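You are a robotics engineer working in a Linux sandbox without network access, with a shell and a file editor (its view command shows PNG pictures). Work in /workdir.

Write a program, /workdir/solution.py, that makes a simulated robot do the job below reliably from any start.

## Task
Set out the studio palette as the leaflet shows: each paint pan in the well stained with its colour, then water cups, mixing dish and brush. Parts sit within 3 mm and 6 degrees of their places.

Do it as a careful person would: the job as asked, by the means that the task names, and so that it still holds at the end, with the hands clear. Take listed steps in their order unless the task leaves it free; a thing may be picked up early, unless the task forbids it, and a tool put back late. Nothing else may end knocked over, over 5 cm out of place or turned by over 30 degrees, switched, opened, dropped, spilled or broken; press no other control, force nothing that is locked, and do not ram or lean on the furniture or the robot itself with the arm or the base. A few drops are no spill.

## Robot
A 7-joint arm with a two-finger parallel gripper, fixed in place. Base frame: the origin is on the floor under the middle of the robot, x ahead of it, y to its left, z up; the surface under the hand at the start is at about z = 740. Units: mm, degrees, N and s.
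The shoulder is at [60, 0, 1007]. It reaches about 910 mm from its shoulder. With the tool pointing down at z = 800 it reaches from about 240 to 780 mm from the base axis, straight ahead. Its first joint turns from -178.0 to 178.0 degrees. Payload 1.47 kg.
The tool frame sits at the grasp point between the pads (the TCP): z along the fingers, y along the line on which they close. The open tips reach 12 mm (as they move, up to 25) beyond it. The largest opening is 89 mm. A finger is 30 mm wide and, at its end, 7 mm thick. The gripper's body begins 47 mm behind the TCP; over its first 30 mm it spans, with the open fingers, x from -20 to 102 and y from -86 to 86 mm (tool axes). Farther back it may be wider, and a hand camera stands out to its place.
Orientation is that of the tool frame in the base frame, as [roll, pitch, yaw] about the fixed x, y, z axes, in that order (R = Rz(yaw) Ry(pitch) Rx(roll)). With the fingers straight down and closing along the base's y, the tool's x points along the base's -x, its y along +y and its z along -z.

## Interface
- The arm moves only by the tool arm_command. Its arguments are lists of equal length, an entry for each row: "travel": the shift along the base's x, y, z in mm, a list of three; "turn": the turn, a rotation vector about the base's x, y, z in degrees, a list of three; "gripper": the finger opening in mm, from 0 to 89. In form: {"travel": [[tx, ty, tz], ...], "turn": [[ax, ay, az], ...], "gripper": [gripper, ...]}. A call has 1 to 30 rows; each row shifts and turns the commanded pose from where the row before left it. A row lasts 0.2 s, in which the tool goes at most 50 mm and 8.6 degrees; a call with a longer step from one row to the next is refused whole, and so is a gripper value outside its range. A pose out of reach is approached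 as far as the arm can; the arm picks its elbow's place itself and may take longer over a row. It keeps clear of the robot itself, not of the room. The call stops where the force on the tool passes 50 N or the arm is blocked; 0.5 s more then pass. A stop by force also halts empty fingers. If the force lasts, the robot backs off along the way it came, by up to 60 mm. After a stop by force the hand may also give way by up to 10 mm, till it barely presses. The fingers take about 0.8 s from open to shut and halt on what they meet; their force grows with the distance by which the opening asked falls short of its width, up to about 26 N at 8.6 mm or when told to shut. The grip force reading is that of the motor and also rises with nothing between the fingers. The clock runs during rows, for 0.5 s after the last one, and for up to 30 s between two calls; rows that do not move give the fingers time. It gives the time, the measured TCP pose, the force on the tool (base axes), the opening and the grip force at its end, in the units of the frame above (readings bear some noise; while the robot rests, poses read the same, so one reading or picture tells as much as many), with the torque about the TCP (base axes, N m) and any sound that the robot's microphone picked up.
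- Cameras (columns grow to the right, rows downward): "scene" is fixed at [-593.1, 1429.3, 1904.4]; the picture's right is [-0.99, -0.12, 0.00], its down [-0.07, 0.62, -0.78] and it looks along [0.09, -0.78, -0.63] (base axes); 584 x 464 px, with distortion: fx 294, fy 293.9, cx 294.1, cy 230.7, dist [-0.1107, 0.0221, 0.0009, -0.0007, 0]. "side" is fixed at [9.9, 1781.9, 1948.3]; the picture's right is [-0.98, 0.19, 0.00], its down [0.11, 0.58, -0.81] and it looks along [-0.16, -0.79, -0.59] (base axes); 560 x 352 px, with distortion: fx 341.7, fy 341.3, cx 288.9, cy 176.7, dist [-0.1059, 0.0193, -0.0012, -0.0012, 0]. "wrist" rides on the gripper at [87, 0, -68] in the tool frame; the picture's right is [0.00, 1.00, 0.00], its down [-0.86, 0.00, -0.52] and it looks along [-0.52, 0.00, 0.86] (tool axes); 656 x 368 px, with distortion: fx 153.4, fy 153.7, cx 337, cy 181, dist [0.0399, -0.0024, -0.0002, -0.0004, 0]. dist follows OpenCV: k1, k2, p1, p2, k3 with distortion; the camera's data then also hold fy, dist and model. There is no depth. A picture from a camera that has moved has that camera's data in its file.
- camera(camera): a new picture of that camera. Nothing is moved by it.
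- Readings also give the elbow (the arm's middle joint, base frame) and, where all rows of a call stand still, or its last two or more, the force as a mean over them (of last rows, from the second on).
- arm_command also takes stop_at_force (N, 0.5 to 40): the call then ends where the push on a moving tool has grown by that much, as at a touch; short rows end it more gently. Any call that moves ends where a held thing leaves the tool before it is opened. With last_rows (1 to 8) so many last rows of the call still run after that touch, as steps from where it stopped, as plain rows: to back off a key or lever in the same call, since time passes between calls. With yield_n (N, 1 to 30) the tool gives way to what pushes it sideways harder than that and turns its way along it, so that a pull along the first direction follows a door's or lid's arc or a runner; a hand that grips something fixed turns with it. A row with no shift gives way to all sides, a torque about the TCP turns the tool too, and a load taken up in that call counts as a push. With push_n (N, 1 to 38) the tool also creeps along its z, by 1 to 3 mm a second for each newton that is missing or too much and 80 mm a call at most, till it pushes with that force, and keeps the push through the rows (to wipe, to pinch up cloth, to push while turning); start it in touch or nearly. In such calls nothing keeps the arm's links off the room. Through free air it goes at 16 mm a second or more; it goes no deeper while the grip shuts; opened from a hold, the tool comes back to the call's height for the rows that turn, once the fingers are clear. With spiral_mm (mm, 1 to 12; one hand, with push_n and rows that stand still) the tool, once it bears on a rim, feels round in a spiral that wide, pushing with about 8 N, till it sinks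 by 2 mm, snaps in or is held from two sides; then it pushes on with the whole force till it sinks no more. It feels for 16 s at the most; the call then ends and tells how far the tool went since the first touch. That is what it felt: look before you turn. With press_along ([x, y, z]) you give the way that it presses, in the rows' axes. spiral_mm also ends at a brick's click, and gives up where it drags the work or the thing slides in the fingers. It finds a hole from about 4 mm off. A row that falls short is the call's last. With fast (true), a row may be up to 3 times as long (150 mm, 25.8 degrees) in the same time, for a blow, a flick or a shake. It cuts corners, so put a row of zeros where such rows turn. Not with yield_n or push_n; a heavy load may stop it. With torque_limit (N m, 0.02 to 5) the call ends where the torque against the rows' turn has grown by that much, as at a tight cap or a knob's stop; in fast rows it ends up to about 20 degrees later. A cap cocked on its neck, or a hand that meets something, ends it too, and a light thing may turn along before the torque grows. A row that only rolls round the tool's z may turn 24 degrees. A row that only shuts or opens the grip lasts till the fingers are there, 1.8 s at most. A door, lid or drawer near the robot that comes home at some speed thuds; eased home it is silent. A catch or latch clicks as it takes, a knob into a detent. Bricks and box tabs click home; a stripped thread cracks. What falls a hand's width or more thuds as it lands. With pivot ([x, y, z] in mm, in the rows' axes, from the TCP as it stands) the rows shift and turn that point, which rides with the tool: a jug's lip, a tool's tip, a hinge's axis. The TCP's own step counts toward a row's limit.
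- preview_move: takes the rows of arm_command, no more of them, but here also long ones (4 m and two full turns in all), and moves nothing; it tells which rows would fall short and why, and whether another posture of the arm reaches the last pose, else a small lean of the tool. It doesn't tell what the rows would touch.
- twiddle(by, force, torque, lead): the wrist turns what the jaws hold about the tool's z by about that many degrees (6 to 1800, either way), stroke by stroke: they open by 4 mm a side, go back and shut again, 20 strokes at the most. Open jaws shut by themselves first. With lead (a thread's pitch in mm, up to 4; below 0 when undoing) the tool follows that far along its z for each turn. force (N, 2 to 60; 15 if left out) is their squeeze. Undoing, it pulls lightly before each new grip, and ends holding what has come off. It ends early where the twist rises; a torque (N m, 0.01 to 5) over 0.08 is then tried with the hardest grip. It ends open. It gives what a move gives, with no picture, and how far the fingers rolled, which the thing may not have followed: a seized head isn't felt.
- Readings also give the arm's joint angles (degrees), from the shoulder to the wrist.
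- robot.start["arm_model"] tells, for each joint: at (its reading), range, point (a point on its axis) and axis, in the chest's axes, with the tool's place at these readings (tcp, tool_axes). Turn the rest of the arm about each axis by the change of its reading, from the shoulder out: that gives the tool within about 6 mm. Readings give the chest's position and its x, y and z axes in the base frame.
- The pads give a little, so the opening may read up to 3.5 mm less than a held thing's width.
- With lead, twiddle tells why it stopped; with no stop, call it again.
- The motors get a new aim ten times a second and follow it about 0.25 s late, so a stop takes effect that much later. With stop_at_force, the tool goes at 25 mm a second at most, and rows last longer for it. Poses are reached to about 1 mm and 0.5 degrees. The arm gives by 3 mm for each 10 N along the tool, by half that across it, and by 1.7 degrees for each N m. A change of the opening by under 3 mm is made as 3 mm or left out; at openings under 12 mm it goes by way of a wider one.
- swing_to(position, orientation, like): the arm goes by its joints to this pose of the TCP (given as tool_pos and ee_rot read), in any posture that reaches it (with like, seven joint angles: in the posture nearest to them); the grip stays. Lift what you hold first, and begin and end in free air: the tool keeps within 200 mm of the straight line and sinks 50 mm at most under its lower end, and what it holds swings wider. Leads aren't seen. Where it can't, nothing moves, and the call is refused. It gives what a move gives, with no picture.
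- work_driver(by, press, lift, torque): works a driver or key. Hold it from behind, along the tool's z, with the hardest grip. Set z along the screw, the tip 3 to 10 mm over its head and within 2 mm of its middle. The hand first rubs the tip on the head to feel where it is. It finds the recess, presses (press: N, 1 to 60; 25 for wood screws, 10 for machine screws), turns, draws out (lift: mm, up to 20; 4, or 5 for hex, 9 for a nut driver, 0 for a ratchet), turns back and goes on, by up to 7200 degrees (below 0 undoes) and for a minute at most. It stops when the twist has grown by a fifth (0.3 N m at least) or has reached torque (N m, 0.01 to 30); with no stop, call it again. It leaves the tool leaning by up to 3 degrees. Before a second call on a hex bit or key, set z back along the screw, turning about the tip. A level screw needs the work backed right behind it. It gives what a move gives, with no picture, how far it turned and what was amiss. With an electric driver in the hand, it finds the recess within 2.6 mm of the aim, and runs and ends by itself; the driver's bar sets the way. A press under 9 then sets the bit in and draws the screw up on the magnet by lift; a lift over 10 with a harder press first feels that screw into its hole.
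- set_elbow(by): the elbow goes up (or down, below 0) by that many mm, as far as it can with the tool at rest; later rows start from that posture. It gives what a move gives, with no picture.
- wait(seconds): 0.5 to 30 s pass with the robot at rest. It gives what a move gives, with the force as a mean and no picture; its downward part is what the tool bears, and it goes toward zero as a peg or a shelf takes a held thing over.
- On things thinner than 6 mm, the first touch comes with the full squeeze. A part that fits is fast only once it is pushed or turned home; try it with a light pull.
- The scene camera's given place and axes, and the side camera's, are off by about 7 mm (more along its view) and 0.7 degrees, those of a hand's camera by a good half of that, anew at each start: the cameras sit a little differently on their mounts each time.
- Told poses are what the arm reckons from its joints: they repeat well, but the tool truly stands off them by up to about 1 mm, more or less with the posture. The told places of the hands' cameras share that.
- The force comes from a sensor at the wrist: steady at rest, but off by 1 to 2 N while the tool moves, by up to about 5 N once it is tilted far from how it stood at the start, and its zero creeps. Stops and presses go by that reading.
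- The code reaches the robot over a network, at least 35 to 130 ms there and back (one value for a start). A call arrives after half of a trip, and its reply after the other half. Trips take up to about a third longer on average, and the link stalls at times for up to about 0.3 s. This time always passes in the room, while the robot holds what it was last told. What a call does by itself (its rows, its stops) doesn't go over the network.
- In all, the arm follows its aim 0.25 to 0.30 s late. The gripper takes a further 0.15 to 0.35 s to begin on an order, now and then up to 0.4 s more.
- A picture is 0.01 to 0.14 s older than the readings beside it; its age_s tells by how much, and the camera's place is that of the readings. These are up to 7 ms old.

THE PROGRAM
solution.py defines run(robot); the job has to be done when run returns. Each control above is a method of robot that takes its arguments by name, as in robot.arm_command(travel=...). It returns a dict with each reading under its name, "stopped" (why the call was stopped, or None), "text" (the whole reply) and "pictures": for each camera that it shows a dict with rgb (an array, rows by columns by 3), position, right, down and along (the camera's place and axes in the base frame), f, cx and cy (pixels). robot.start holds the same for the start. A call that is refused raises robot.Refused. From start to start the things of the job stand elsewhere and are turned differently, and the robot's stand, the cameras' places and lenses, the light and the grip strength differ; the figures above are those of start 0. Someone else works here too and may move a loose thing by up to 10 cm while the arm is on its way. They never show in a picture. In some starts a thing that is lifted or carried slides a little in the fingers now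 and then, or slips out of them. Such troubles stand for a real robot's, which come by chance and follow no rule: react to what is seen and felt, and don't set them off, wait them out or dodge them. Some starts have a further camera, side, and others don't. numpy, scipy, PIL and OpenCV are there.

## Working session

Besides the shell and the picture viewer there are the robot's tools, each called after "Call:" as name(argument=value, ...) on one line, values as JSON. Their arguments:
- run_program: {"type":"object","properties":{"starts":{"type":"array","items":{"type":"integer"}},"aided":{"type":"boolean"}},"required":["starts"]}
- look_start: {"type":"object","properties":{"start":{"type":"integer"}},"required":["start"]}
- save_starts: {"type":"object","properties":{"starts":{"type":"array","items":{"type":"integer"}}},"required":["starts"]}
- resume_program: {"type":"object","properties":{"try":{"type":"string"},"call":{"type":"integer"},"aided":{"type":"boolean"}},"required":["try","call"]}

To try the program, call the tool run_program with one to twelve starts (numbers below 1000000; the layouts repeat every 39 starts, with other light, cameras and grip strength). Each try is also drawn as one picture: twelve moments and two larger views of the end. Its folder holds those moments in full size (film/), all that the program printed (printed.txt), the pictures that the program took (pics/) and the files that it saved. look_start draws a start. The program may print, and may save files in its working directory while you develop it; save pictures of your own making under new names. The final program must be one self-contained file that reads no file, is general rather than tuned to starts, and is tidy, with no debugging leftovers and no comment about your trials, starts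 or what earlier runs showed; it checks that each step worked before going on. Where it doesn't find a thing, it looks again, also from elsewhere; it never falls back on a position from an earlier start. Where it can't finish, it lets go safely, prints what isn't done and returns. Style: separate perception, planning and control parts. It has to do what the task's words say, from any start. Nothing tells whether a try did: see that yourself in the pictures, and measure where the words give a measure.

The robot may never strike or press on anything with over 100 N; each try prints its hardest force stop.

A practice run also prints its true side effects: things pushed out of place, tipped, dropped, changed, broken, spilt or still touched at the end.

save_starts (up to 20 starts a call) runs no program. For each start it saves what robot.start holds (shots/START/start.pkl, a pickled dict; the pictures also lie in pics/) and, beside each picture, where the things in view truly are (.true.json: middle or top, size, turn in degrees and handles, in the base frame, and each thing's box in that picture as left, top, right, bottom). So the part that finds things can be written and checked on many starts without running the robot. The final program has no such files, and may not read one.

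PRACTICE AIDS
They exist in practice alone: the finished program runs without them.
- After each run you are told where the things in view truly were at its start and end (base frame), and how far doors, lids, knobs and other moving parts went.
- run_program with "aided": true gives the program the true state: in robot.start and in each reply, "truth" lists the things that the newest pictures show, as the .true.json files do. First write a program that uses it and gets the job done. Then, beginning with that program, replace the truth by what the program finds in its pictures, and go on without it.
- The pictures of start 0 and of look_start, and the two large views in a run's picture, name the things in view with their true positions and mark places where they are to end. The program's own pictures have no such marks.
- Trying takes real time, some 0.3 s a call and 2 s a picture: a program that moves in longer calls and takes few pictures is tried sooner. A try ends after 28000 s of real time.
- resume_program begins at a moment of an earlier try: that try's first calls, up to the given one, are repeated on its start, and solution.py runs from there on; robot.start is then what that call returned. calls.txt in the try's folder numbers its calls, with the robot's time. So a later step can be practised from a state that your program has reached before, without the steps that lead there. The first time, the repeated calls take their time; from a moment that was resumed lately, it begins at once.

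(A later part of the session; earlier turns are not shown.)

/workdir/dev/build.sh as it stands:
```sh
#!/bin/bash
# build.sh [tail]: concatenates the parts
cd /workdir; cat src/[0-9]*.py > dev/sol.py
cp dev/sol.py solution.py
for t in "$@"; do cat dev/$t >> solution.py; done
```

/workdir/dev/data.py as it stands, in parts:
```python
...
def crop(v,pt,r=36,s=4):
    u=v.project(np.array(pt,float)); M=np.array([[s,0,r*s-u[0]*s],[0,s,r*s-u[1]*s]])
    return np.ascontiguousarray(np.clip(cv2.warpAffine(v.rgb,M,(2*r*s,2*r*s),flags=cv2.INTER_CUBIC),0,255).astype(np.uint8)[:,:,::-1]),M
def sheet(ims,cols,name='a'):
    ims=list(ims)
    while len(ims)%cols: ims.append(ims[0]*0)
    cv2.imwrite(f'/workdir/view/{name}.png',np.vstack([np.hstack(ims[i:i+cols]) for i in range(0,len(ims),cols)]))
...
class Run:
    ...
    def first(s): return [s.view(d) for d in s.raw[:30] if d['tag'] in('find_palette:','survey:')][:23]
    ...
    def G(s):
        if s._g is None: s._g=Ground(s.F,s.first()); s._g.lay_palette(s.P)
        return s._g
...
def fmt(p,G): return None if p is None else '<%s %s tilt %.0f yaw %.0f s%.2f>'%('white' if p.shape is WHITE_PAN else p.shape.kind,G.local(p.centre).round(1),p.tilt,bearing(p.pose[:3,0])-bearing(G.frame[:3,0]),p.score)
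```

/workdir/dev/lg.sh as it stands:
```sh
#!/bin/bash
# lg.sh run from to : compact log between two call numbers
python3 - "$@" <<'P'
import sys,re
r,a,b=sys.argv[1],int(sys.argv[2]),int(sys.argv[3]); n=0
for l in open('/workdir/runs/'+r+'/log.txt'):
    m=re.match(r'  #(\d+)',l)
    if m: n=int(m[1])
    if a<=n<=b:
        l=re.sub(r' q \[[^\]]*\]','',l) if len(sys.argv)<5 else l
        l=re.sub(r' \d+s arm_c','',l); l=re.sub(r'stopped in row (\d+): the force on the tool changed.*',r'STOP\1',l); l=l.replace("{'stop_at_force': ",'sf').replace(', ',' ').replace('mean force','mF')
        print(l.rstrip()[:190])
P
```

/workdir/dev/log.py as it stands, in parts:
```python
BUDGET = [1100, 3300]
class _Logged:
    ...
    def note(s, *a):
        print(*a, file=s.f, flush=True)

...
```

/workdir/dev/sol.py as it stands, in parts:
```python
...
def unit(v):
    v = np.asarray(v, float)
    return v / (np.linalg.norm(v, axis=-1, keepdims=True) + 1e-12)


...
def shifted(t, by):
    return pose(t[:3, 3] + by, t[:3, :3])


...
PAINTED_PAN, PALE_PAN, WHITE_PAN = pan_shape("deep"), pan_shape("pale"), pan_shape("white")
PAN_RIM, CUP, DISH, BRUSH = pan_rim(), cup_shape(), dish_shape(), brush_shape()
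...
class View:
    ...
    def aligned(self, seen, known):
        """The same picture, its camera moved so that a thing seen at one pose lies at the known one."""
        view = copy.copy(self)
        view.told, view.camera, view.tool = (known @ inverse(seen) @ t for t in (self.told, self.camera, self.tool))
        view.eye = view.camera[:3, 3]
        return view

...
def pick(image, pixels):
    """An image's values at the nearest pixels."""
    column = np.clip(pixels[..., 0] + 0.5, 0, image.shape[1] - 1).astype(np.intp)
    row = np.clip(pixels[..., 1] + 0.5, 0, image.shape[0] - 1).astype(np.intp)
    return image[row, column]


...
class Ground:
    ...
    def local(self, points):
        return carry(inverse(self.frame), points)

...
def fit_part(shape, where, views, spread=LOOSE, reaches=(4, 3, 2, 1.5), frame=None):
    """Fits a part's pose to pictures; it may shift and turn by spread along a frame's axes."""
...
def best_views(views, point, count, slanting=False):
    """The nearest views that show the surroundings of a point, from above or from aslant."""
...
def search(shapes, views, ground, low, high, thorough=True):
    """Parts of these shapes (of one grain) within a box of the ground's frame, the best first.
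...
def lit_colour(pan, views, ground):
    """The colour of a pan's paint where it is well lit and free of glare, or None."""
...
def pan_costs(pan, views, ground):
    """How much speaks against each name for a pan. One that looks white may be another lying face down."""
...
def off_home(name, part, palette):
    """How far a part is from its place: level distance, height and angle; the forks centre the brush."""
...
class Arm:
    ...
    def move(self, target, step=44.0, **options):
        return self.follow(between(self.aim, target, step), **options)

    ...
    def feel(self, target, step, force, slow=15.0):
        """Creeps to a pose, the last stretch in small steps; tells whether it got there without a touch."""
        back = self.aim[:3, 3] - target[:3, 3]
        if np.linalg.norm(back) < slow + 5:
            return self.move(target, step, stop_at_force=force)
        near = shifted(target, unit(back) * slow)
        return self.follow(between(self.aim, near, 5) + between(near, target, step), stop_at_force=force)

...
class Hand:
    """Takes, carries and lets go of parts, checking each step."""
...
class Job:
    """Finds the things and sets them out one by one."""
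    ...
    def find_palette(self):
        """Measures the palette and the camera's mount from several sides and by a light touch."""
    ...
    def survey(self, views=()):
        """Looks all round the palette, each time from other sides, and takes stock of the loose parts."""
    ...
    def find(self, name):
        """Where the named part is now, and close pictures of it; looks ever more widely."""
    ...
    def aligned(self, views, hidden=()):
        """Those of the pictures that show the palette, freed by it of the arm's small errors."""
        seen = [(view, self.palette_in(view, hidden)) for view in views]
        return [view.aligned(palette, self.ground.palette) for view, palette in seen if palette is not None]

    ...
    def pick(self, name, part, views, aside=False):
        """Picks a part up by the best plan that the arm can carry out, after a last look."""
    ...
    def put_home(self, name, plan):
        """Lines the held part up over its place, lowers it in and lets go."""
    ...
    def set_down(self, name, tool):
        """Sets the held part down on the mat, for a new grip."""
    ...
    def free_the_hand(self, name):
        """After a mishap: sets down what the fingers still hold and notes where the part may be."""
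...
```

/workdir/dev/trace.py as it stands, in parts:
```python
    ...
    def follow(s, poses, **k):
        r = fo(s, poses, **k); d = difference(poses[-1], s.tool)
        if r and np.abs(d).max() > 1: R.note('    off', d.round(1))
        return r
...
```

```bash
cd /workdir/dev && cat > exp_cup.py <<'E'


def _exp():
    import random
    rnd = random.Random()
    def work(s):
        s.survey(s.find_palette())
        R, arm, hand = s.robot, s.arm, s.hand
        name = 'first cup'; cur = {}
        def lower(self, seated):
            ax = unit(seated[:3, 0] * (1, 1, 0)); ay = np.cross(Z, ax)
            e = rnd.choice([0, 0, 0.7, -0.7, 1.3, -1.3, 1.3, -1.3]); ey = rnd.choice([0, 0, 0, 0.8, -0.8]); how = rnd.choice(['plain', 'drop', 'away', 'away', 'slow', 'yield', 'spiral'])
            good = seated; seated = shifted(seated, ax * e + ay * ey)
            if e or ey: arm.move(shifted(seated, Z * 15))
            t0 = np.array(R.last['wrist_torque']); f0 = arm.force
            def state(): return 'short %.1f dx %.1f dy %.1f F %s Ty %.3f' % (arm.tool[2, 3] - good[2, 3], (arm.tool - good)[:3, 3] @ ax, (arm.tool - good)[:3, 3] @ ay, np.round([(arm.force - f0) @ v for v in (ax, ay, Z)], 1), (np.array(R.last['wrist_torque']) - t0) @ ay)
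            log = []
            if how == 'drop':
                arm.feel(shifted(seated, Z * 5.5), 1.5, 4); log.append(state())
            elif how == 'slow':
                arm.feel(shifted(seated, Z * 7), 2, 4); arm.feel(shifted(seated, -Z * .8), 0.5, 1.5); log.append(state())
            elif how == 'yield':
                arm.feel(shifted(seated, Z * 7), 2, 4); arm.move(shifted(seated, -Z * .5), 0.8, yield_n=1); arm.aim = arm.tool; log.append(state())
            elif how == 'spiral':
                arm.feel(shifted(seated, -Z * .8), 1.5, 4); log.append(state())
                if arm.tool[2, 3] - good[2, 3] > 1.2:
                    arm.follow([arm.aim], push_n=6, spiral_mm=2.5, press_along=[0.0, 0.0, -1.0]); arm.aim = arm.tool; log.append(state())
            else:
                arm.feel(shifted(seated, -Z * .8), 1.5, 4); log.append(state())
            short = arm.tool[2, 3] - good[2, 3]
            if how in ('away', 'slow') and short > 1.2:
                side = np.sign((arm.tool - good)[:3, 3] @ ax); amount = rnd.choice([1.5, 2.5]); how += str(amount)
                seated = shifted(seated, -ax * side * amount)
                arm.move(shifted(seated, Z * (short + 0.3))); log.append(state())
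                arm.feel(shifted(seated, -Z * .5), 0.8, 4); log.append(state())
            cur['t'] = '%s e %.1f ey %.1f | %s' % (how, e, ey, ' | '.join(log))
            return 0.0
        Hand.lower = lower
        while True:
            try:
                part, views = s.find(name)
                if cur:
                    f = fit_part(CUP, part.pose, s.aligned(views, [part]) or views); o = off_home(name, f, s.ground.palette)
                    R.note('TRIAL', cur.pop('t'), '=> z %.1f tilt %.1f' % (o[1], o[2]))
                plan = s.pick(name, part, views)
                if plan.home is None: s.set_down(name, plan.release)
                else: s.put_home(name, plan)
            except Trouble:
                cur.clear(); s.free_the_hand(name)
    Job.work = work


_exp()
BUDGET[:] = [900, 1300]
E
cd .. && dev/build.sh log.py trace.py exp_cup.py && python3 -c "import solution"
```

```text
(no output)
```

Call:
run_program(starts=[30,31,33,25,26,24])

```text
start 30: the program ran to its end; ended at 702 s after 531 calls; force stops 0; side effects: pal cup1 is still touched; picture: runs/018_start30/film.png
truly, at the start (base frame, mm): green paint pan middle [514.0, 108.0, 759.0], turned -41.0 degrees; teal paint pan middle [461.0, 55.0, 759.0], turned -52.0 degrees; blue paint pan middle [596.0, 16.0, 748.0], turned 135.0 degrees; black paint pan middle [277.0, 619.0, 759.0], turned -107.0 degrees; grey paint pan middle [609.0, 117.0, 759.0], turned 124.0 degrees; brown paint pan middle [121.0, 353.0, 759.0], turned -147.0 degrees; purple paint pan middle [152.0, 416.0, 759.0], turned -10.0 degrees; pink paint pan middle [-4.0, 465.0, 759.0], turned -119.0 degrees; red paint pan middle [697.0, 137.0, 757.0], turned -165.0 degrees; orange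 paint pan middle [454.0, 173.0, 759.0], turned -50.0 degrees; gold paint pan middle [648.0, 81.0, 755.0], turned -77.0 degrees; yellow paint pan middle [145.0, 520.0, 759.0], turned -127.0 degrees; beige paint pan middle [119.0, 628.0, 755.0], turned 63.0 degrees; white paint pan middle [501.0, -25.0, 759.0], turned 29.0 degrees; mixing dish middle [216.0, 562.0, 766.0], turned -41.0 degrees; small water cup middle [598.0, 292.0, 768.0], turned 139.0 degrees
truly, at the end (base frame, mm): green paint pan middle [514.0, 108.0, 759.0], turned -41.0 degrees; teal paint pan middle [461.0, 55.0, 759.0], turned -52.0 degrees; blue paint pan middle [596.0, 16.0, 748.0], turned 135.0 degrees; black paint pan middle [277.0, 619.0, 759.0], turned -107.0 degrees; grey paint pan middle [609.0, 117.0, 759.0], turned 124.0 degrees; brown paint pan middle [121.0, 353.0, 759.0], turned -147.0 degrees; purple paint pan middle [152.0, 416.0, 759.0], turned -10.0 degrees; pink paint pan middle [-4.0, 465.0, 759.0], turned -119.0 degrees; orange paint pan middle [454.0, 173.0, 759.0], turned -50.0 degrees; gold paint pan middle [649.0, 81.0, 755.0], turned -76.0 degrees; yellow paint pan middle [145.0, 520.0, 759.0], turned -127.0 degrees; beige paint pan middle [118.0, 628.0, 755.0], turned 62.0 degrees; white paint pan middle [501.0, -25.0, 759.0], turned 29.0 degrees; mixing dish middle [216.0, 562.0, 766.0], turned -41.0 degrees; small water cup middle [597.0, 292.0, 768.0], turned 139.0 degrees; small water cup middle [428.0, 306.0, 794.0], turned 51.0 degrees
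s.n > BUDGET[0] or time.time() - s.t0 > BUDGET[1]: raise RuntimeError('dev budget')
                                                          ^^^^^^^^^^^^^^^^^^^^^^^^^^^^^^^^
RuntimeError: dev budget

1301s #532

start 31: the program ran to its end; ended at 727 s after 580 calls; force stops 0; side effects: pal cup0 is still touched; picture: runs/018_start31/film.png
truly, at the start (base frame, mm): green paint pan middle [537.0, 193.0, 759.0], turned -67.0 degrees; teal paint pan middle [537.0, 58.0, 759.0], turned 77.0 degrees; blue paint pan middle [605.0, 112.0, 756.0], turned -104.0 degrees; black paint pan middle [334.0, 691.0, 755.0], turned 82.0 degrees; grey paint pan middle [675.0, 167.0, 753.0], turned -130.0 degrees; brown paint pan middle [354.0, 614.0, 759.0], turned -58.0 degrees; purple paint pan middle [193.0, 300.0, 753.0], turned -148.0 degrees; pink paint pan middle [15.0, 565.0, 759.0], turned -26.0 degrees; red paint pan middle [492.0, 242.0, 759.0], turned 166.0 degrees; orange paint pan middle [426.0, 113.0, 759.0], turned -110.0 degrees; gold paint pan middle [477.0, 135.0, 759.0], turned 138.0 degrees; yellow paint pan middle [83.0, 666.0, 755.0], turned -4.0 degrees; beige paint pan middle [136.0, 556.0, 759.0], turned -54.0 degrees; white paint pan middle [356.0, 164.0, 759.0], turned 39.0 degrees; mixing dish middle [216.0, 633.0, 766.0], turned -41.0 degrees; small water cup middle [588.0, 421.0, 768.0], turned -94.0 degrees
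truly, at the end (base frame, mm): green paint pan middle [537.0, 193.0, 759.0], turned -67.0 degrees; teal paint pan middle [537.0, 58.0, 759.0], turned 77.0 degrees; blue paint pan middle [606.0, 111.0, 756.0], turned -104.0 degrees; grey paint pan middle [675.0, 167.0, 753.0], turned -131.0 degrees; brown paint pan middle [354.0, 614.0, 759.0], turned -58.0 degrees; purple paint pan middle [193.0, 300.0, 753.0], turned -147.0 degrees; pink paint pan middle [15.0, 565.0, 759.0], turned -26.0 degrees; red paint pan middle [492.0, 242.0, 759.0], turned 166.0 degrees; orange paint pan middle [426.0, 113.0, 759.0], turned -110.0 degrees; gold paint pan middle [477.0, 135.0, 759.0], turned 138.0 degrees; beige paint pan middle [136.0, 557.0, 759.0], turned -54.0 degrees; white paint pan middle [356.0, 164.0, 759.0], turned 39.0 degrees; mixing dish middle [216.0, 633.0, 766.0], turned -41.0 degrees; small water cup middle [422.0, 374.0, 777.0], turned 118.0 degrees; small water cup middle [682.0, 233.0, 768.0], turned 56.0 degrees; pocket brush middle [465.0, 508.0, 765.0], turned -58.0 degrees
s.n > BUDGET[0] or time.time() - s.t0 > BUDGET[1]: raise RuntimeError('dev budget')
                                                          ^^^^^^^^^^^^^^^^^^^^^^^^^^^^^^^^
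RuntimeError: dev budget

1303s #581

start 33: the program ran to its end; ended at 693 s after 527 calls; force stops 0; side effects: none; picture: runs/018_start33/film.png
truly, at the start (base frame, mm): green paint pan middle [514.0, 108.0, 759.0], turned -41.0 degrees; teal paint pan middle [530.0, 39.0, 759.0], turned 132.0 degrees; blue paint pan middle [593.0, 53.0, 759.0], turned -116.0 degrees; black paint pan middle [57.0, 473.0, 759.0], turned 32.0 degrees; grey paint pan middle [665.0, 92.0, 754.0], turned 55.0 degrees; brown paint pan middle [154.0, 314.0, 759.0], turned 90.0 degrees; purple paint pan middle [158.0, 444.0, 759.0], turned -54.0 degrees; pink paint pan middle [269.0, 644.0, 759.0], turned 108.0 degrees; red paint pan middle [374.0, 73.0, 759.0], turned -42.0 degrees; orange paint pan middle [685.0, 270.0, 755.0], turned 15.0 degrees; gold paint pan middle [567.0, 161.0, 759.0], turned -41.0 degrees; yellow paint pan middle [35.0, 558.0, 748.0], turned -50.0 degrees; beige paint pan middle [114.0, 641.0, 748.0], turned -44.0 degrees; white paint pan middle [568.0, 241.0, 759.0], turned 117.0 degrees; mixing dish middle [190.0, 561.0, 766.0], turned 47.0 degrees; small water cup middle [694.0, 167.0, 768.0], turned -137.0 degrees
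truly, at the end (base frame, mm): green paint pan middle [514.0, 108.0, 759.0], turned -41.0 degrees; teal paint pan middle [530.0, 39.0, 759.0], turned 132.0 degrees; blue paint pan middle [593.0, 53.0, 759.0], turned -116.0 degrees; black paint pan middle [57.0, 473.0, 759.0], turned 32.0 degrees; grey paint pan middle [665.0, 91.0, 754.0], turned 54.0 degrees; brown paint pan middle [154.0, 314.0, 759.0], turned 90.0 degrees; purple paint pan middle [158.0, 444.0, 759.0], turned -54.0 degrees; pink paint pan middle [269.0, 644.0, 759.0], turned 108.0 degrees; red paint pan middle [374.0, 73.0, 759.0], turned -42.0 degrees; orange paint pan middle [685.0, 270.0, 755.0], turned 17.0 degrees; gold paint pan middle [567.0, 161.0, 759.0], turned -41.0 degrees; yellow paint pan middle [35.0, 558.0, 748.0], turned -50.0 degrees; beige paint pan middle [114.0, 641.0, 748.0], turned -44.0 degrees; white paint pan middle [568.0, 241.0, 759.0], turned 117.0 degrees; mixing dish middle [189.0, 561.0, 766.0], turned 47.0 degrees; small water cup middle [425.0, 306.0, 774.0], turned -99.0 degrees
s.n > BUDGET[0] or time.time() - s.t0 > BUDGET[1]: raise RuntimeError('dev budget')
                                                          ^^^^^^^^^^^^^^^^^^^^^^^^^^^^^^^^
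RuntimeError: dev budget

1301s #528

start 25: the program ran to its end; ended at 690 s after 574 calls; force stops 0; side effects: none; picture: runs/018_start25/film.png
truly, at the start (base frame, mm): green paint pan middle [549.0, 73.0, 759.0], turned -41.0 degrees; teal paint pan middle [634.0, 17.0, 759.0], turned -168.0 degrees; blue paint pan middle [587.0, 115.0, 759.0], turned -124.0 degrees; black paint pan middle [146.0, 285.0, 755.0], turned 158.0 degrees; grey paint pan middle [512.0, 7.0, 759.0], turned 25.0 degrees; brown paint pan middle [96.0, 376.0, 759.0], turned 176.0 degrees; purple paint pan middle [380.0, 541.0, 759.0], turned 137.0 degrees; pink paint pan middle [30.0, 432.0, 759.0], turned 77.0 degrees; red paint pan middle [481.0, -68.0, 753.0], turned 162.0 degrees; orange paint pan middle [612.0, 313.0, 759.0], turned -110.0 degrees; gold paint pan middle [726.0, 87.0, 755.0], turned 55.0 degrees; yellow paint pan middle [110.0, 489.0, 759.0], turned -115.0 degrees; beige paint pan middle [172.0, 450.0, 759.0], turned -54.0 degrees; white paint pan middle [448.0, 47.0, 759.0], turned -142.0 degrees; mixing dish middle [238.0, 513.0, 766.0], turned 148.0 degrees; small water cup middle [506.0, 134.0, 768.0], turned -119.0 degrees
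truly, at the end (base frame, mm): green paint pan middle [549.0, 73.0, 759.0], turned -41.0 degrees; teal paint pan middle [634.0, 17.0, 759.0], turned -168.0 degrees; blue paint pan middle [587.0, 115.0, 759.0], turned -124.0 degrees; black paint pan middle [145.0, 285.0, 755.0], turned 158.0 degrees; grey paint pan middle [512.0, 7.0, 759.0], turned 25.0 degrees; brown paint pan middle [96.0, 376.0, 759.0], turned 176.0 degrees; purple paint pan middle [380.0, 541.0, 759.0], turned 137.0 degrees; pink paint pan middle [30.0, 432.0, 759.0], turned 77.0 degrees; red paint pan middle [481.0, -68.0, 753.0], turned 162.0 degrees; orange paint pan middle [612.0, 313.0, 759.0], turned -110.0 degrees; gold paint pan middle [727.0, 87.0, 755.0], turned 54.0 degrees; yellow paint pan middle [110.0, 489.0, 759.0], turned -115.0 degrees; beige paint pan middle [172.0, 450.0, 759.0], turned -54.0 degrees; white paint pan middle [448.0, 47.0, 759.0], turned -142.0 degrees; mixing dish middle [238.0, 513.0, 766.0], turned 148.0 degrees; small water cup middle [462.0, 271.0, 774.0], turned 0.0 degrees
s.n > BUDGET[0] or time.time() - s.t0 > BUDGET[1]: raise RuntimeError('dev budget')
                                                          ^^^^^^^^^^^^^^^^^^^^^^^^^^^^^^^^
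RuntimeError: dev budget

1302s #575

start 26: the program ran to its end; ended at 684 s after 541 calls; force stops 0; side effects: pal cup0 is still touched; picture: runs/018_start26/film.png
truly, at the start (base frame, mm): green paint pan middle [486.0, -342.0, 759.0], turned 54.0 degrees; teal paint pan middle [388.0, -275.0, 759.0], turned 12.0 degrees; blue paint pan middle [418.0, -354.0, 759.0], turned -3.0 degrees; black paint pan middle [278.0, -22.0, 759.0], turned -73.0 degrees; grey paint pan middle [481.0, -419.0, 748.0], turned -110.0 degrees; brown paint pan middle [274.0, 73.0, 759.0], turned 86.0 degrees; purple paint pan middle [592.0, 121.0, 759.0], turned -120.0 degrees; pink paint pan middle [307.0, 334.0, 759.0], turned 55.0 degrees; red paint pan middle [244.0, -162.0, 748.0], turned 4.0 degrees; orange paint pan middle [259.0, -325.0, 757.0], turned 54.0 degrees; gold paint pan middle [371.0, -389.0, 759.0], turned -152.0 degrees; yellow paint pan middle [489.0, 364.0, 754.0], turned -3.0 degrees; beige paint pan middle [386.0, 309.0, 759.0], turned -24.0 degrees; white paint pan middle [588.0, -162.0, 759.0], turned 46.0 degrees; mixing dish middle [500.0, 245.0, 766.0], turned -86.0 degrees; small water cup middle [482.0, -232.0, 768.0], turned -133.0 degrees
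truly, at the end (base frame, mm): green paint pan middle [486.0, -342.0, 759.0], turned 54.0 degrees; teal paint pan middle [388.0, -275.0, 759.0], turned 12.0 degrees; blue paint pan middle [418.0, -354.0, 759.0], turned -3.0 degrees; black paint pan middle [278.0, -22.0, 759.0], turned -73.0 degrees; grey paint pan middle [481.0, -419.0, 748.0], turned -110.0 degrees; brown paint pan middle [274.0, 73.0, 759.0], turned 86.0 degrees; purple paint pan middle [592.0, 121.0, 759.0], turned -120.0 degrees; pink paint pan middle [307.0, 334.0, 759.0], turned 55.0 degrees; red paint pan middle [244.0, -162.0, 748.0], turned 4.0 degrees; orange paint pan middle [258.0, -325.0, 757.0], turned 54.0 degrees; yellow paint pan middle [490.0, 365.0, 754.0], turned -2.0 degrees; beige paint pan middle [386.0, 309.0, 759.0], turned -24.0 degrees; white paint pan middle [588.0, -162.0, 759.0], turned 46.0 degrees; mixing dish middle [500.0, 245.0, 766.0], turned -86.0 degrees; small water cup middle [468.0, -88.0, 774.0], turned -51.0 degrees; small water cup middle [577.0, -374.0, 768.0], turned 47.0 degrees
s.n > BUDGET[0] or time.time() - s.t0 > BUDGET[1]: raise RuntimeError('dev budget')
                                                          ^^^^^^^^^^^^^^^^^^^^^^^^^^^^^^^^
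RuntimeError: dev budget

1301s #542

start 24: the program ran to its end; ended at 744 s after 568 calls; force stops 0; side effects: none; picture: runs/018_start24/film.png
truly, at the start (base frame, mm): green paint pan middle [636.0, 253.0, 759.0], turned 162.0 degrees; teal paint pan middle [570.0, 133.0, 748.0], turned 142.0 degrees; blue paint pan middle [531.0, 185.0, 759.0], turned 135.0 degrees; black paint pan middle [102.0, 584.0, 759.0], turned 16.0 degrees; grey paint pan middle [472.0, 190.0, 759.0], turned 117.0 degrees; brown paint pan middle [262.0, 651.0, 759.0], turned 74.0 degrees; purple paint pan middle [93.0, 482.0, 756.0], turned -14.0 degrees; pink paint pan middle [27.0, 552.0, 757.0], turned -73.0 degrees; red paint pan middle [381.0, 187.0, 753.0], turned -130.0 degrees; orange paint pan middle [445.0, 288.0, 759.0], turned -43.0 degrees; gold paint pan middle [499.0, 252.0, 759.0], turned 58.0 degrees; yellow paint pan middle [87.0, 692.0, 759.0], turned -146.0 degrees; beige paint pan middle [136.0, 627.0, 759.0], turned -54.0 degrees; white paint pan middle [550.0, 373.0, 759.0], turned 94.0 degrees; mixing dish middle [182.0, 732.0, 766.0], turned -37.0 degrees; small water cup middle [620.0, 404.0, 768.0], turned 24.0 degrees
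truly, at the end (base frame, mm): green paint pan middle [636.0, 253.0, 759.0], turned 162.0 degrees; teal paint pan middle [570.0, 133.0, 748.0], turned 142.0 degrees; blue paint pan middle [531.0, 185.0, 759.0], turned 135.0 degrees; black paint pan middle [102.0, 584.0, 759.0], turned 16.0 degrees; grey paint pan middle [472.0, 190.0, 759.0], turned 117.0 degrees; brown paint pan middle [262.0, 651.0, 759.0], turned 74.0 degrees; purple paint pan middle [92.0, 482.0, 756.0], turned -14.0 degrees; pink paint pan middle [27.0, 552.0, 757.0], turned -74.0 degrees; red paint pan middle [381.0, 187.0, 753.0], turned -131.0 degrees; orange paint pan middle [445.0, 289.0, 759.0], turned -43.0 degrees; gold paint pan middle [499.0, 252.0, 759.0], turned 58.0 degrees; yellow paint pan middle [87.0, 692.0, 759.0], turned -146.0 degrees; beige paint pan middle [136.0, 627.0, 759.0], turned -54.0 degrees; white paint pan middle [550.0, 373.0, 759.0], turned 94.0 degrees; mixing dish middle [182.0, 732.0, 766.0], turned -37.0 degrees; small water cup middle [620.0, 404.0, 768.0], turned 24.0 degrees
s.n > BUDGET[0] or time.time() - s.t0 > BUDGET[1]: raise RuntimeError('dev budget')
                                                          ^^^^^^^^^^^^^^^^^^^^^^^^^^^^^^^^
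RuntimeError: dev budget

1302s #569 survey missing ['gold'] #87
```

```bash
cd /workdir && grep -h TRIAL runs/018*/log.txt | sed 's/TRIAL //; s/short/s/g; s/\[ */[/g; s/  */ /g; s/ dy [-0-9.]*//g' | sort | awk '{ if ($0 ~ /\| s (-0|0)\.[0-9] [^|]*=> z 0/) n[$1]++; else print } END {for (k in n) print k, "clean", n[k]}' | cut -c1-175
```

```text
away1.5 e -0.7 ey -0.8 | s 2.9 dx 0.1 F [-0.1 0.5 0.9] Ty -0.010 | s 3.2 dx -1.1 F [2. 0.6 0.4] Ty -0.051 | s 3.2 dx -1.1 F [1. 0.7 0.7] Ty -0.022 => z 1.1 tilt 3.2
away1.5 e -1.3 ey 0.0 | s 1.9 dx -2.2 F [-2. -0.5 0.5] Ty 0.063 | s 2.1 dx -1.9 F [-4. -0.8 1.1] Ty 0.110 | s 3.0 dx -1.6 F [-1.7 -0.6 0.6] Ty 0.083 => z 0.6 tilt 3.2
away1.5 e 0.7 ey -0.8 | s 3.0 dx 0.6 F [-0.1 0. 0.1] Ty 0.005 | s 4.4 dx -0.6 F [-0.1 0.5 0.3] Ty 0.002 | s 3.2 dx -0.9 F [-0.1 -0.1 0.4] Ty -0.002 => z 0.4 tilt 1.4
away1.5 e 0.7 ey 0.8 | s 1.4 dx -0.1 F [0.1 -0. 0.7] Ty 0.028 | s 1.4 dx 0.1 F [-1.9 -0.1 0.5] Ty 0.056 | s 1.2 dx 0.3 F [-0.9 -0.5 0.1] Ty 0.038 => z 0.8 tilt 2.5
away1.5 e 1.3 ey 0.0 | s 2.7 dx 0.3 F [-0.5 0.3 0.8] Ty -0.005 | s 4.0 dx -0.8 F [-0.4 0. 0.3] Ty -0.031 | s 2.5 dx -0.6 F [0. 0.4 0.6] Ty -0.012 => z 0.1 tilt 1.5
away1.5 e 1.3 ey 0.8 | s 2.7 dx -0.2 F [-0.4 -0. 0.9] Ty 0.077 | s 2.8 dx 0.0 F [-3.7 -0.2 1.1] Ty 0.142 | s 3.1 dx 0.4 F [-2.5 -0.1 1.2] Ty 0.125 => z 0.0 tilt 2.0
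away1.5 e 1.3 ey 0.8 | s 2.9 dx 0.1 F [-2.3 0.4 1.1] Ty 0.037 | s 3.4 dx 0.0 F [-1.6 -0.7 0.7] Ty -0.010 | s 3.0 dx -0.2 F [-0.7 -0. 0.4] Ty -0.016 => z 2.3 tilt 6.4
away2.5 e -1.3 ey -0.8 | s 2.4 dx -1.5 F [-0.1 0.3 0.5] Ty 0.005 | s 2.6 dx -0.5 F [-2.8 0.8 1.2] Ty 0.081 | s 2.5 dx -0.5 F [-0.6 0.3 0.4] Ty 0.063 => z 1.6 tilt 2.7
away2.5 e 0.7 ey 0.8 | s 3.1 dx -0.2 F [-2.3 -0.9 0.8] Ty 0.061 | s 4.4 dx 1.2 F [-4.5 -1.1 1.7] Ty 0.082 | s 4.1 dx 1.5 F [-2.4 -1. 1.2] Ty 0.051 => z 0.4 tilt 3.3
away2.5 e 1.3 ey 0.0 | s 3.4 dx 0.8 F [0.1 -0.1 0.4] Ty 0.078 | s 3.1 dx -1.3 F [0.5 -0.4 -0.2] Ty 0.053 | s 3.0 dx -1.3 F [0.1 -0.2 0.6] Ty 0.038 => z 2.1 tilt 8.5
away2.5 e 1.3 ey 0.0 | s 4.9 dx 1.5 F [-0.4 0.8 0.4] Ty 0.005 | s 6.0 dx -1.0 F [-0.2 0.2 0. ] Ty -0.038 | s 4.3 dx -0.8 F [-0.1 0. 0.5] Ty -0.036 => z 4.2 tilt 13.9
away2.5 e 1.3 ey 0.8 | s 3.7 dx -0.1 F [-1.9 0.2 1.3] Ty 0.124 | s 4.3 dx 1.8 F [-4.9 0.4 2.1] Ty 0.139 | s 3.8 dx 1.5 F [-2.8 -0.9 1. ] Ty 0.112 => z 0.3 tilt 2.1
drop e -1.3 ey -0.8 | s 4.7 dx -1.6 F [0.2 0.2 0.2] Ty -0.021 => z 0.6 tilt 2.0
drop e -1.3 ey -0.8 | s 5.6 dx -1.6 F [0.3 -0.1 0.1] Ty 0.036 => z 0.3 tilt 0.8
drop e -1.3 ey 0.0 | s 5.7 dx -1.4 F [-0.1 0. 0.4] Ty -0.036 => z 0.1 tilt 1.7
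drop e 0.0 ey -0.8 | s 4.8 dx -0.3 F [0.4 -0.1 -0.2] Ty 0.039 => z 0.4 tilt 4.5
drop e 0.0 ey 0.0 | s 5.2 dx -1.0 F [-0.2 0.3 0.1] Ty -0.003 => z 0.1 tilt 1.7
drop e 0.0 ey 0.0 | s 5.3 dx 0.0 F [0.1 0.2 0.2] Ty 0.010 => z 0.6 tilt 1.6
drop e 0.7 ey -0.8 | s 5.1 dx 0.7 F [0. -0.1 0.3] Ty 0.008 => z 0.5 tilt 2.7
drop e 0.7 ey 0.0 | s 5.6 dx 0.2 F [-0.2 -0.2 0.1] Ty -0.038 => z 0.3 tilt 2.3
drop e 0.7 ey 0.8 | s 5.2 dx 0.7 F [0. 0.2 0.4] Ty 0.034 => z 0.1 tilt 2.9
drop e 0.7 ey 0.8 | s 5.4 dx 1.3 F [0.4 0.1 -0.2] Ty 0.063 => z 1.7 tilt 7.3
drop e 1.3 ey 0.0 | s 5.1 dx 1.6 F [-0.5 -0.4 0.9] Ty 0.022 => z 0.3 tilt 2.6
plain e -0.7 ey -0.8 | s 3.2 dx -1.0 F [-0.3 -0.1 0.6] Ty -0.028 => z 1.6 tilt 5.8
plain e -0.7 ey 0.0 | s 3.2 dx -0.7 F [0.1 -0. -0.1] Ty 0.017 => z 0.6 tilt 3.4
plain e -1.3 ey 0.0 | s 2.4 dx -0.8 F [0.2 0.1 0.1] Ty 0.027 => z 0.2 tilt 1.4
plain e 0.0 ey -0.8 | s 3.4 dx -0.8 F [0.1 -0.2 0.5] Ty 0.015 => z 0.3 tilt 1.7
plain e 0.0 ey -0.8 | s 3.5 dx 0.0 F [0.1 0.3 0.3] Ty 0.039 => z 1.9 tilt 4.4
plain e 0.0 ey 0.0 | s 2.9 dx -0.1 F [-0.2 -0.3 0.3] Ty -0.006 => z 2.1 tilt 7.0
plain e 1.3 ey 0.0 | s 3.1 dx 0.2 F [-0.2 -0.2 0.9] Ty 0.005 => z 2.1 tilt 6.5
plain e 1.3 ey 0.0 | s 3.1 dx 0.5 F [0.1 0.4 1.1] Ty 0.038 => z 2.1 tilt 5.8
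plain e 1.3 ey 0.0 | s 3.1 dx 0.6 F [-0.4 0. 0.4] Ty 0.019 => z 0.1 tilt 1.5
plain e 1.3 ey 0.0 | s 3.6 dx 0.5 F [-0.4 0.1 0.4] Ty 0.017 => z 0.5 tilt 3.3
plain e 1.3 ey 0.0 | s 4.0 dx 1.0 F [-0.2 0.1 0.4] Ty 0.062 => z 0.4 tilt 1.2
slow2.5 e -0.7 ey -0.8 | s 3.2 dx -0.3 F [0.1 0. 0.2] Ty 0.030 | s 3.3 dx 0.2 F [-2.4 0.7 1.1] Ty 0.073 | s 3.6 dx 0.6 F [-2.3 0.2 1.4] Ty 0.084 => z 2.3 tilt 6.2
slow2.5 e 1.3 ey 0.0 | s 4.3 dx 0.8 F [-0.1 0.6 0.4] Ty -0.004 | s 5.6 dx -1.5 F [0.2 0.1 0. ] Ty 0.010 | s 3.6 dx -0.7 F [0.8 0.4 0.4] Ty 0.014 => z 0.5 tilt 1.6
spiral e 0.0 ey 0.0 | s 1.2 dx -0.2 F [0.1 0.5 3.1] Ty 0.029 | s 1.1 dx -0.8 F [0.5 -0.5 0.4] Ty -0.010 => z 0.7 tilt 2.6
yield e -0.7 ey 0.0 | s 3.1 dx -0.2 F [-0.8 2.1 8.5] Ty -0.067 => z 0.8 tilt 2.8
yield e -1.3 ey 0.0 | s -0.0 dx -1.5 F [-0.4 0.7 2.9] Ty -0.064 => z 1.0 tilt 4.0
yield e 0.0 ey 0.0 | s 1.7 dx -0.7 F [-2. 0.2 5.8] Ty -0.056 => z 2.0 tilt 6.4
yield e 1.3 ey -0.8 | s 0.1 dx 0.5 F [-0.8 0.8 2.6] Ty -0.020 => z 1.0 tilt 3.4
yield e 1.3 ey 0.0 | s 2.3 dx 0.3 F [-1.7 0.5 5. ] Ty 0.025 => z 1.7 tilt 6.5
yield e 1.3 ey 0.0 | s 2.6 dx 0.4 F [-1.7 2.1 7.8] Ty -0.012 => z 1.5 tilt 3.6
slow2.5 clean 2
plain clean 10
slow clean 6
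away1.5 clean 3
yield clean 12
spiral clean 15
slow1.5 clean 5
away clean 18
away2.5 clean 5
```

```bash
cd /workdir && grep -h "TRIAL spiral" runs/018*/log.txt | grep "|.*|" | sed 's/TRIAL //; s/short/s/g; s/\[ */[/g; s/  */ /g' | cut -c1-175; python3 - <<'E'
import re,glob
for f in sorted(glob.glob('/workdir/runs/018*/log.txt')):
    out=[]
    for l in open(f):
        m=re.match(r'TRIAL (\S+) e (\S+) ey (\S+) \| short (\S+) dx (\S+) dy (\S+)',l)
        if m and m[1] not in('drop',): out.append((float(m[5]),float(m[6]),float(m[4])))
    print(f.split('/')[-2],'caught',sorted((a,b) for a,b,c in out if c>1.5),'\n    ok',sorted((a,b) for a,b,c in out if c<=1.5))
E
```

```text
spiral e 1.3 ey 0.8 | s 4.3 dx 0.9 dy -0.7 F [-1.9 -0.3 -0.1] Ty 0.066 | s -0.0 dx -3.2 dy 0.6 F [2.8 1.1 4.3] Ty -0.076 => z 0.3 tilt 1.3
spiral e 0.7 ey -0.8 | s 4.2 dx 1.0 dy -0.2 F [-0.4 0.6 0.3] Ty 0.000 | s -0.4 dx -2.3 dy 0.7 F [-1.8 -0.3 1.1] Ty 0.032 => z 0.1 tilt 1.9
spiral e 1.3 ey 0.0 | s 3.9 dx 0.9 dy 0.3 F [-0.5 0.4 0.7] Ty -0.011 | s -0.4 dx -1.7 dy 0.4 F [-0.2 -0.1 0.4] Ty 0.020 => z 0.0 tilt 2.2
spiral e 0.7 ey 0.0 | s 4.1 dx -0.1 dy 0.1 F [-0.3 -0.3 0.4] Ty 0.004 | s 0.7 dx -2.9 dy 2.1 F [2.7 -4.7 4.1] Ty -0.049 => z 0.4 tilt 2.2
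spiral e 0.0 ey 0.0 | s 1.2 dx -0.2 dy -0.6 F [0.1 0.5 3.1] Ty 0.029 | s 1.1 dx -0.8 dy 4.4 F [0.5 -0.5 0.4] Ty -0.010 => z 0.7 tilt 2.6
spiral e 0.0 ey -0.8 | s 2.6 dx -0.6 dy 0.0 F [-0. 0.1 0.1] Ty 0.010 | s -0.2 dx -1.9 dy 3.5 F [4.4 -0.6 3.8] Ty -0.087 => z 0.5 tilt 1.8
spiral e 1.3 ey 0.0 | s 3.3 dx 0.4 dy -0.3 F [-2.3 -1.4 0.7] Ty 0.076 | s -0.2 dx -1.7 dy 2.5 F [0.5 -1. 5.5] Ty -0.006 => z 0.2 tilt 3.1
spiral e -1.3 ey 0.0 | s 1.2 dx -1.2 dy -0.0 F [-0.1 -0. 0.7] Ty 0.026 | s -0.3 dx -1.1 dy -1.2 F [2.6 1.1 2.2] Ty -0.034 => z 0.3 tilt 2.2
018_start24 caught [(0.3, -0.3), (0.5, -0.7), (0.7, -0.4), (0.8, -1.1), (0.8, -0.9), (0.9, -0.7), (1.0, -0.9)] 
    ok [(-1.3, -0.0), (-1.1, -0.4), (-1.0, -0.9), (-0.5, -0.3), (-0.3, -0.5), (-0.3, 0.5), (-0.2, 0.2), (-0.1, -0.1), (0.0, 0.0), (0.3, -0.0), (0.3, 0.1), (0.4, 0.7)]
018_start25 caught [(-1.1, -0.7), (-0.7, -0.9), (-0.2, -0.6), (-0.2, 0.4), (0.1, -0.5), (0.5, -0.4), (0.5, -0.4), (0.8, -0.4), (0.8, -0.3)] 
    ok [(-1.5, -0.0), (-1.1, -0.2), (-1.1, 0.5), (-1.0, 0.5), (-0.9, 0.4), (-0.4, -0.6), (-0.2, 0.1), (-0.2, 0.7), (-0.0, 0.2), (0.5, -0.2), (0.8, -0.2)]
018_start26 caught [(-1.3, 0.1), (-1.0, -1.1), (-0.8, -0.2), (-0.2, 0.3), (-0.1, 0.1), (0.0, -1.1), (0.3, -0.0), (0.4, -0.1), (0.4, 0.1), (0.6, 0.1), (0.6, 0.1), (0.8, -0.2), (0.9, 0.3), (1.0, -0.2), (1.5, -0.2)] 
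    ok [(-0.9, 1.0), (0.8, -0.1), (0.8, 0.1)]
018_start30 caught [(-1.4, 0.7), (-0.8, -0.7), (-0.3, -0.6), (-0.1, 0.1), (-0.1, 0.8), (0.1, 0.0), (0.2, -0.2)] 
    ok [(-1.1, 0.1), (-1.0, -0.1), (-0.9, -0.4), (-0.9, 0.2), (-0.8, 0.1), (-0.5, 0.0), (-0.5, 0.1), (-0.0, 0.1), (0.3, -0.1), (0.3, 0.6)]
018_start31 caught [(-1.0, -1.1), (-0.6, 0.0), (0.0, 0.4), (0.8, -0.6)] 
    ok [(-1.1, -0.1), (-1.1, 0.0), (-1.0, -0.4), (-0.7, 0.7), (-0.4, -0.5), (-0.2, -0.6), (-0.2, -0.5), (-0.1, -0.6), (-0.1, 0.3), (0.2, 0.0), (0.2, 0.3), (0.5, 0.6)]
018_start33 caught [(-2.2, -0.6), (-1.5, -0.8), (-0.7, 0.4), (-0.1, 0.5), (0.4, -0.3), (0.5, 0.1), (1.6, -0.0)] 
    ok [(-1.6, 0.1), (-1.2, -0.0), (-0.7, 0.2), (-0.6, -0.4), (-0.6, 0.5), (-0.4, 0.2), (-0.2, 0.7), (-0.1, 0.3), (0.0, 0.4), (0.1, -0.3), (0.2, -0.5)]
```

```bash
cd /workdir && python3 - <<'E'
import re,glob,numpy as np
rows=[]
for f in sorted(glob.glob('/workdir/runs/01[3467]*/log.txt')):
    for l in open(f):
        m=re.search(r'sits_right (\w+) ([a-z ]+) \[<(\w+) .*? s([\d.]+)> <.*? s([\d.]+)>\] \[(.*)\]',l)
        if m:
            o=[float(x) for x in m[6].split()]; rows.append((float(m[5])/max(float(m[4]),.01),m[1],m[2],m[4],o,f.split('/')[-2]))
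rows.sort(reverse=True); print(len(rows))
for r in rows[:32]: print('%.2f'%r[0],*r[1:])
print('False with low ratio',[r[2:] for r in rows[32:] if r[1]=='False'])
E
dev/lg.sh 017_start27 85 240 | grep -v "^  #\|off \|palette_nearby\|lay_palette" | grep -i "survey\|yellow" | head -20
```

```text
1386
1.62 True blue 0.37 [0.5, 1.8, 1.1] 014_start6
1.62 False first cup 0.21 [0.6, 2.1, 5.6] 017_start35
1.57 True black 0.42 [0.1, 2.4, 1.9] 014_start6
1.51 True blue 0.37 [0.7, 1.3, 3.4] 016_start23
1.41 False blue 0.44 [2.1, 1.6, 4.0] 014_start22
1.39 True blue 0.36 [0.4, 1.3, 0.3] 014_start16
1.38 True blue 0.39 [0.0, 1.3, 1.4] 014_start6
1.38 True blue 0.42 [0.5, 1.3, 3.2] 014_start9
1.38 False gold 0.48 [1.0, 2.9, 1.9] 014_start8
1.37 True first cup 0.27 [0.6, 2.2, 3.6] 017_start35
1.36 True blue 0.36 [0.9, 1.2, 4.2] 017_start27
1.36 True brown 0.50 [0.5, 2.4, 2.0] 014_start6
1.35 True blue 0.43 [0.6, 1.4, 0.6] 014_start6
1.35 True first cup 0.26 [0.7, 1.3, 5.0] 016_start18
1.35 True first cup 0.26 [0.3, 1.7, 5.3] 016_start18
1.33 True blue 0.39 [1.4, 1.2, 2.6] 014_start2
1.33 True green 0.43 [0.5, 2.0, 0.6] 014_start2
1.32 True blue 0.40 [0.6, 1.4, 1.4] 014_start2
1.32 False second cup 0.31 [0.3, 1.3, 6.0] 017_start29
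1.32 False gold 0.50 [0.8, 2.7, 1.3] 014_start8
1.32 True blue 0.41 [1.1, 1.3, 3.8] 017_start28
1.31 False second cup 0.32 [0.5, 1.1, 5.9] 017_start29
1.31 False brown 0.48 [0.7, 2.7, 1.4] 014_start22
1.30 False blue 0.43 [2.8, 1.3, 4.5] 014_start2
1.30 True blue 0.44 [0.8, 1.2, 3.8] 016_start23
1.29 True grey 0.48 [0.7, 2.1, 0.3] 014_start22
1.29 True black 0.49 [0.2, 1.9, 0.3] 014_start9
1.29 True first cup 0.28 [0.7, 1.1, 4.3] 016_start18
1.28 True grey 0.43 [0.5, 2.0, 0.8] 014_start6
1.28 True blue 0.43 [1.4, 1.4, 3.6] 016_start20
1.27 True blue 0.40 [0.6, 1.2, 3.4] 016_start26
1.27 True grey 0.48 [1.0, 1.9, 0.8] 014_start22
False with low ratio [('first cup', '0.33', [0.9, 1.4, 3.7], '017_start35'), ('second cup', '0.35', [0.9, 1.2, 3.9], '017_start29'), ('beige', '0.39', [0.5, 1.4, 2.7], '014_start37'), ('beige', '0.40', [1.0, 1.3, 2.7], '014_start37'), ('second cup', '0.29', [2.0, 0.1, 4.8], '014_start22'), ('grey', '0.24', [0.5, 0.4, 3.9], '017_start27'), ('first cup', '0.21', [2.0, 0.0, 2.5], '014_start22'), ('brush', '0.69', [2.4, 0.4, 1.8], '014_start3'), ('brush', '0.70', [2.4, 0.1, 1.0], '014_start22')]
< survey None
> survey [] #92 306s
< survey None
>>> survey [] #176 507s
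<<< survey None
=   yellow <pan [-273.3 21.4 -5.0] tilt 0 yaw 142 s0.49>
```

```bash
cd /workdir/dev && export OMP_NUM_THREADS=1 && cat > t12.py <<'E'
from data import *
ims=[]
for run,name,p in (('017_start27','yellow',(151,651,759)),('016_start23','yellow',(84,662,756)),('018_start24','gold',(499,252,759))):
    R=Run(run); G=R.G; vs=R.first(); p=np.array(p,float); s=G.local(p)[:2]
    fits=search([PAINTED_PAN,WHITE_PAN],vs,G,s-16,s+16,False)
    print(run,s.round(),[fmt(f,G) for f in fits[:3]])
    if fits:
        c=pan_costs(fits[0],best_views(vs,p,5),G); print('   ',sorted([(round(v,1),k) for k,v in c.items()])[:3], lit_colour(fits[0],vs,G))
    ims+=[crop(v,p,28,4)[0] for v in (best_views(vs,p,5)*2)[:5]]
sheet(ims,5)
E
python3 t12.py; grep -A18 "^< survey" ../runs/017_start27/log.txt | head -19 | grep "pan"| cut -c1-70 | paste - -
```

```text
017_start27 [-273.   22.] ['<pan [-274.4   21.1   -3.4] tilt 0 yaw 143 s0.50>', '<white [-275.3   20.6   -6. ] tilt 3 yaw 142 s0.33>']
    [(np.float64(2.7), 'gold'), (np.float64(5.7), 'yellow'), (np.float64(6.7), 'beige')] [192.0788  193.60321  68.8622 ]
016_start23 [-378.  -18.] ['<pan [-378.9  -16.6   -6.9] tilt 24 yaw 122 s0.52>', '<white [-378.7  -17.8   -9.2] tilt 23 yaw 123 s0.40>']
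    [(np.float64(5.6), 'yellow'), (np.float64(10.8), 'gold'), (np.float64(11.8), 'orange')] [208.78787   194.55235     1.2653811]
018_start24 [254. -63.] ['<pan [255.2 -63.5  -4.8] tilt 3 yaw 103 s0.45>', '<white [256.7 -63.   -5.9] tilt 3 yaw 103 s0.35>']
    [(np.float64(2.7), 'beige'), (np.float64(3.3), 'brown'), (np.float64(5.0), 'gold')] [187.50255 146.7807   74.81595]
=   grey <pan [353.7, -112.4, -5.0] tilt 0 yaw 64 s0.40>	=   black <pan [-157.5, -164.6, -5.0] tilt 0 yaw 174 s0.52>
=   blue <pan [362.4, -13.7, -5.0] tilt 0 yaw 188 s0.44>	=   teal <pan [267.6, -129.7, -5.0] tilt 0 yaw 173 s0.47>
=   green <pan [267.6, -54.2, -5.0] tilt 0 yaw 184 s0.46>	=   white <pan [268.8, 162.5, -3.5] tilt 7 yaw 179 s0.50>
=   beige <pan [-361.4, -72.7, -5.0] tilt 0 yaw 177 s0.38>	=   purple <pan [-221.0, 117.8, -5.0] tilt 0 yaw 169 s0.46>
=   brown <pan [-234.3, -157.9, -5.0] tilt 0 yaw 66 s0.53>	=   gold <pan [115.8, -164.5, -5.0] tilt 0 yaw 65 s0.48>
=   orange <pan [310.3, 48.6, -5.0] tilt 0 yaw 187 s0.46>	=   red <pan [265.3, 101.4, -5.0] tilt 0 yaw 73 s0.55>
=   pink <pan [-240.8, -88.2, -5.0] tilt 0 yaw 183 s0.36>	
```

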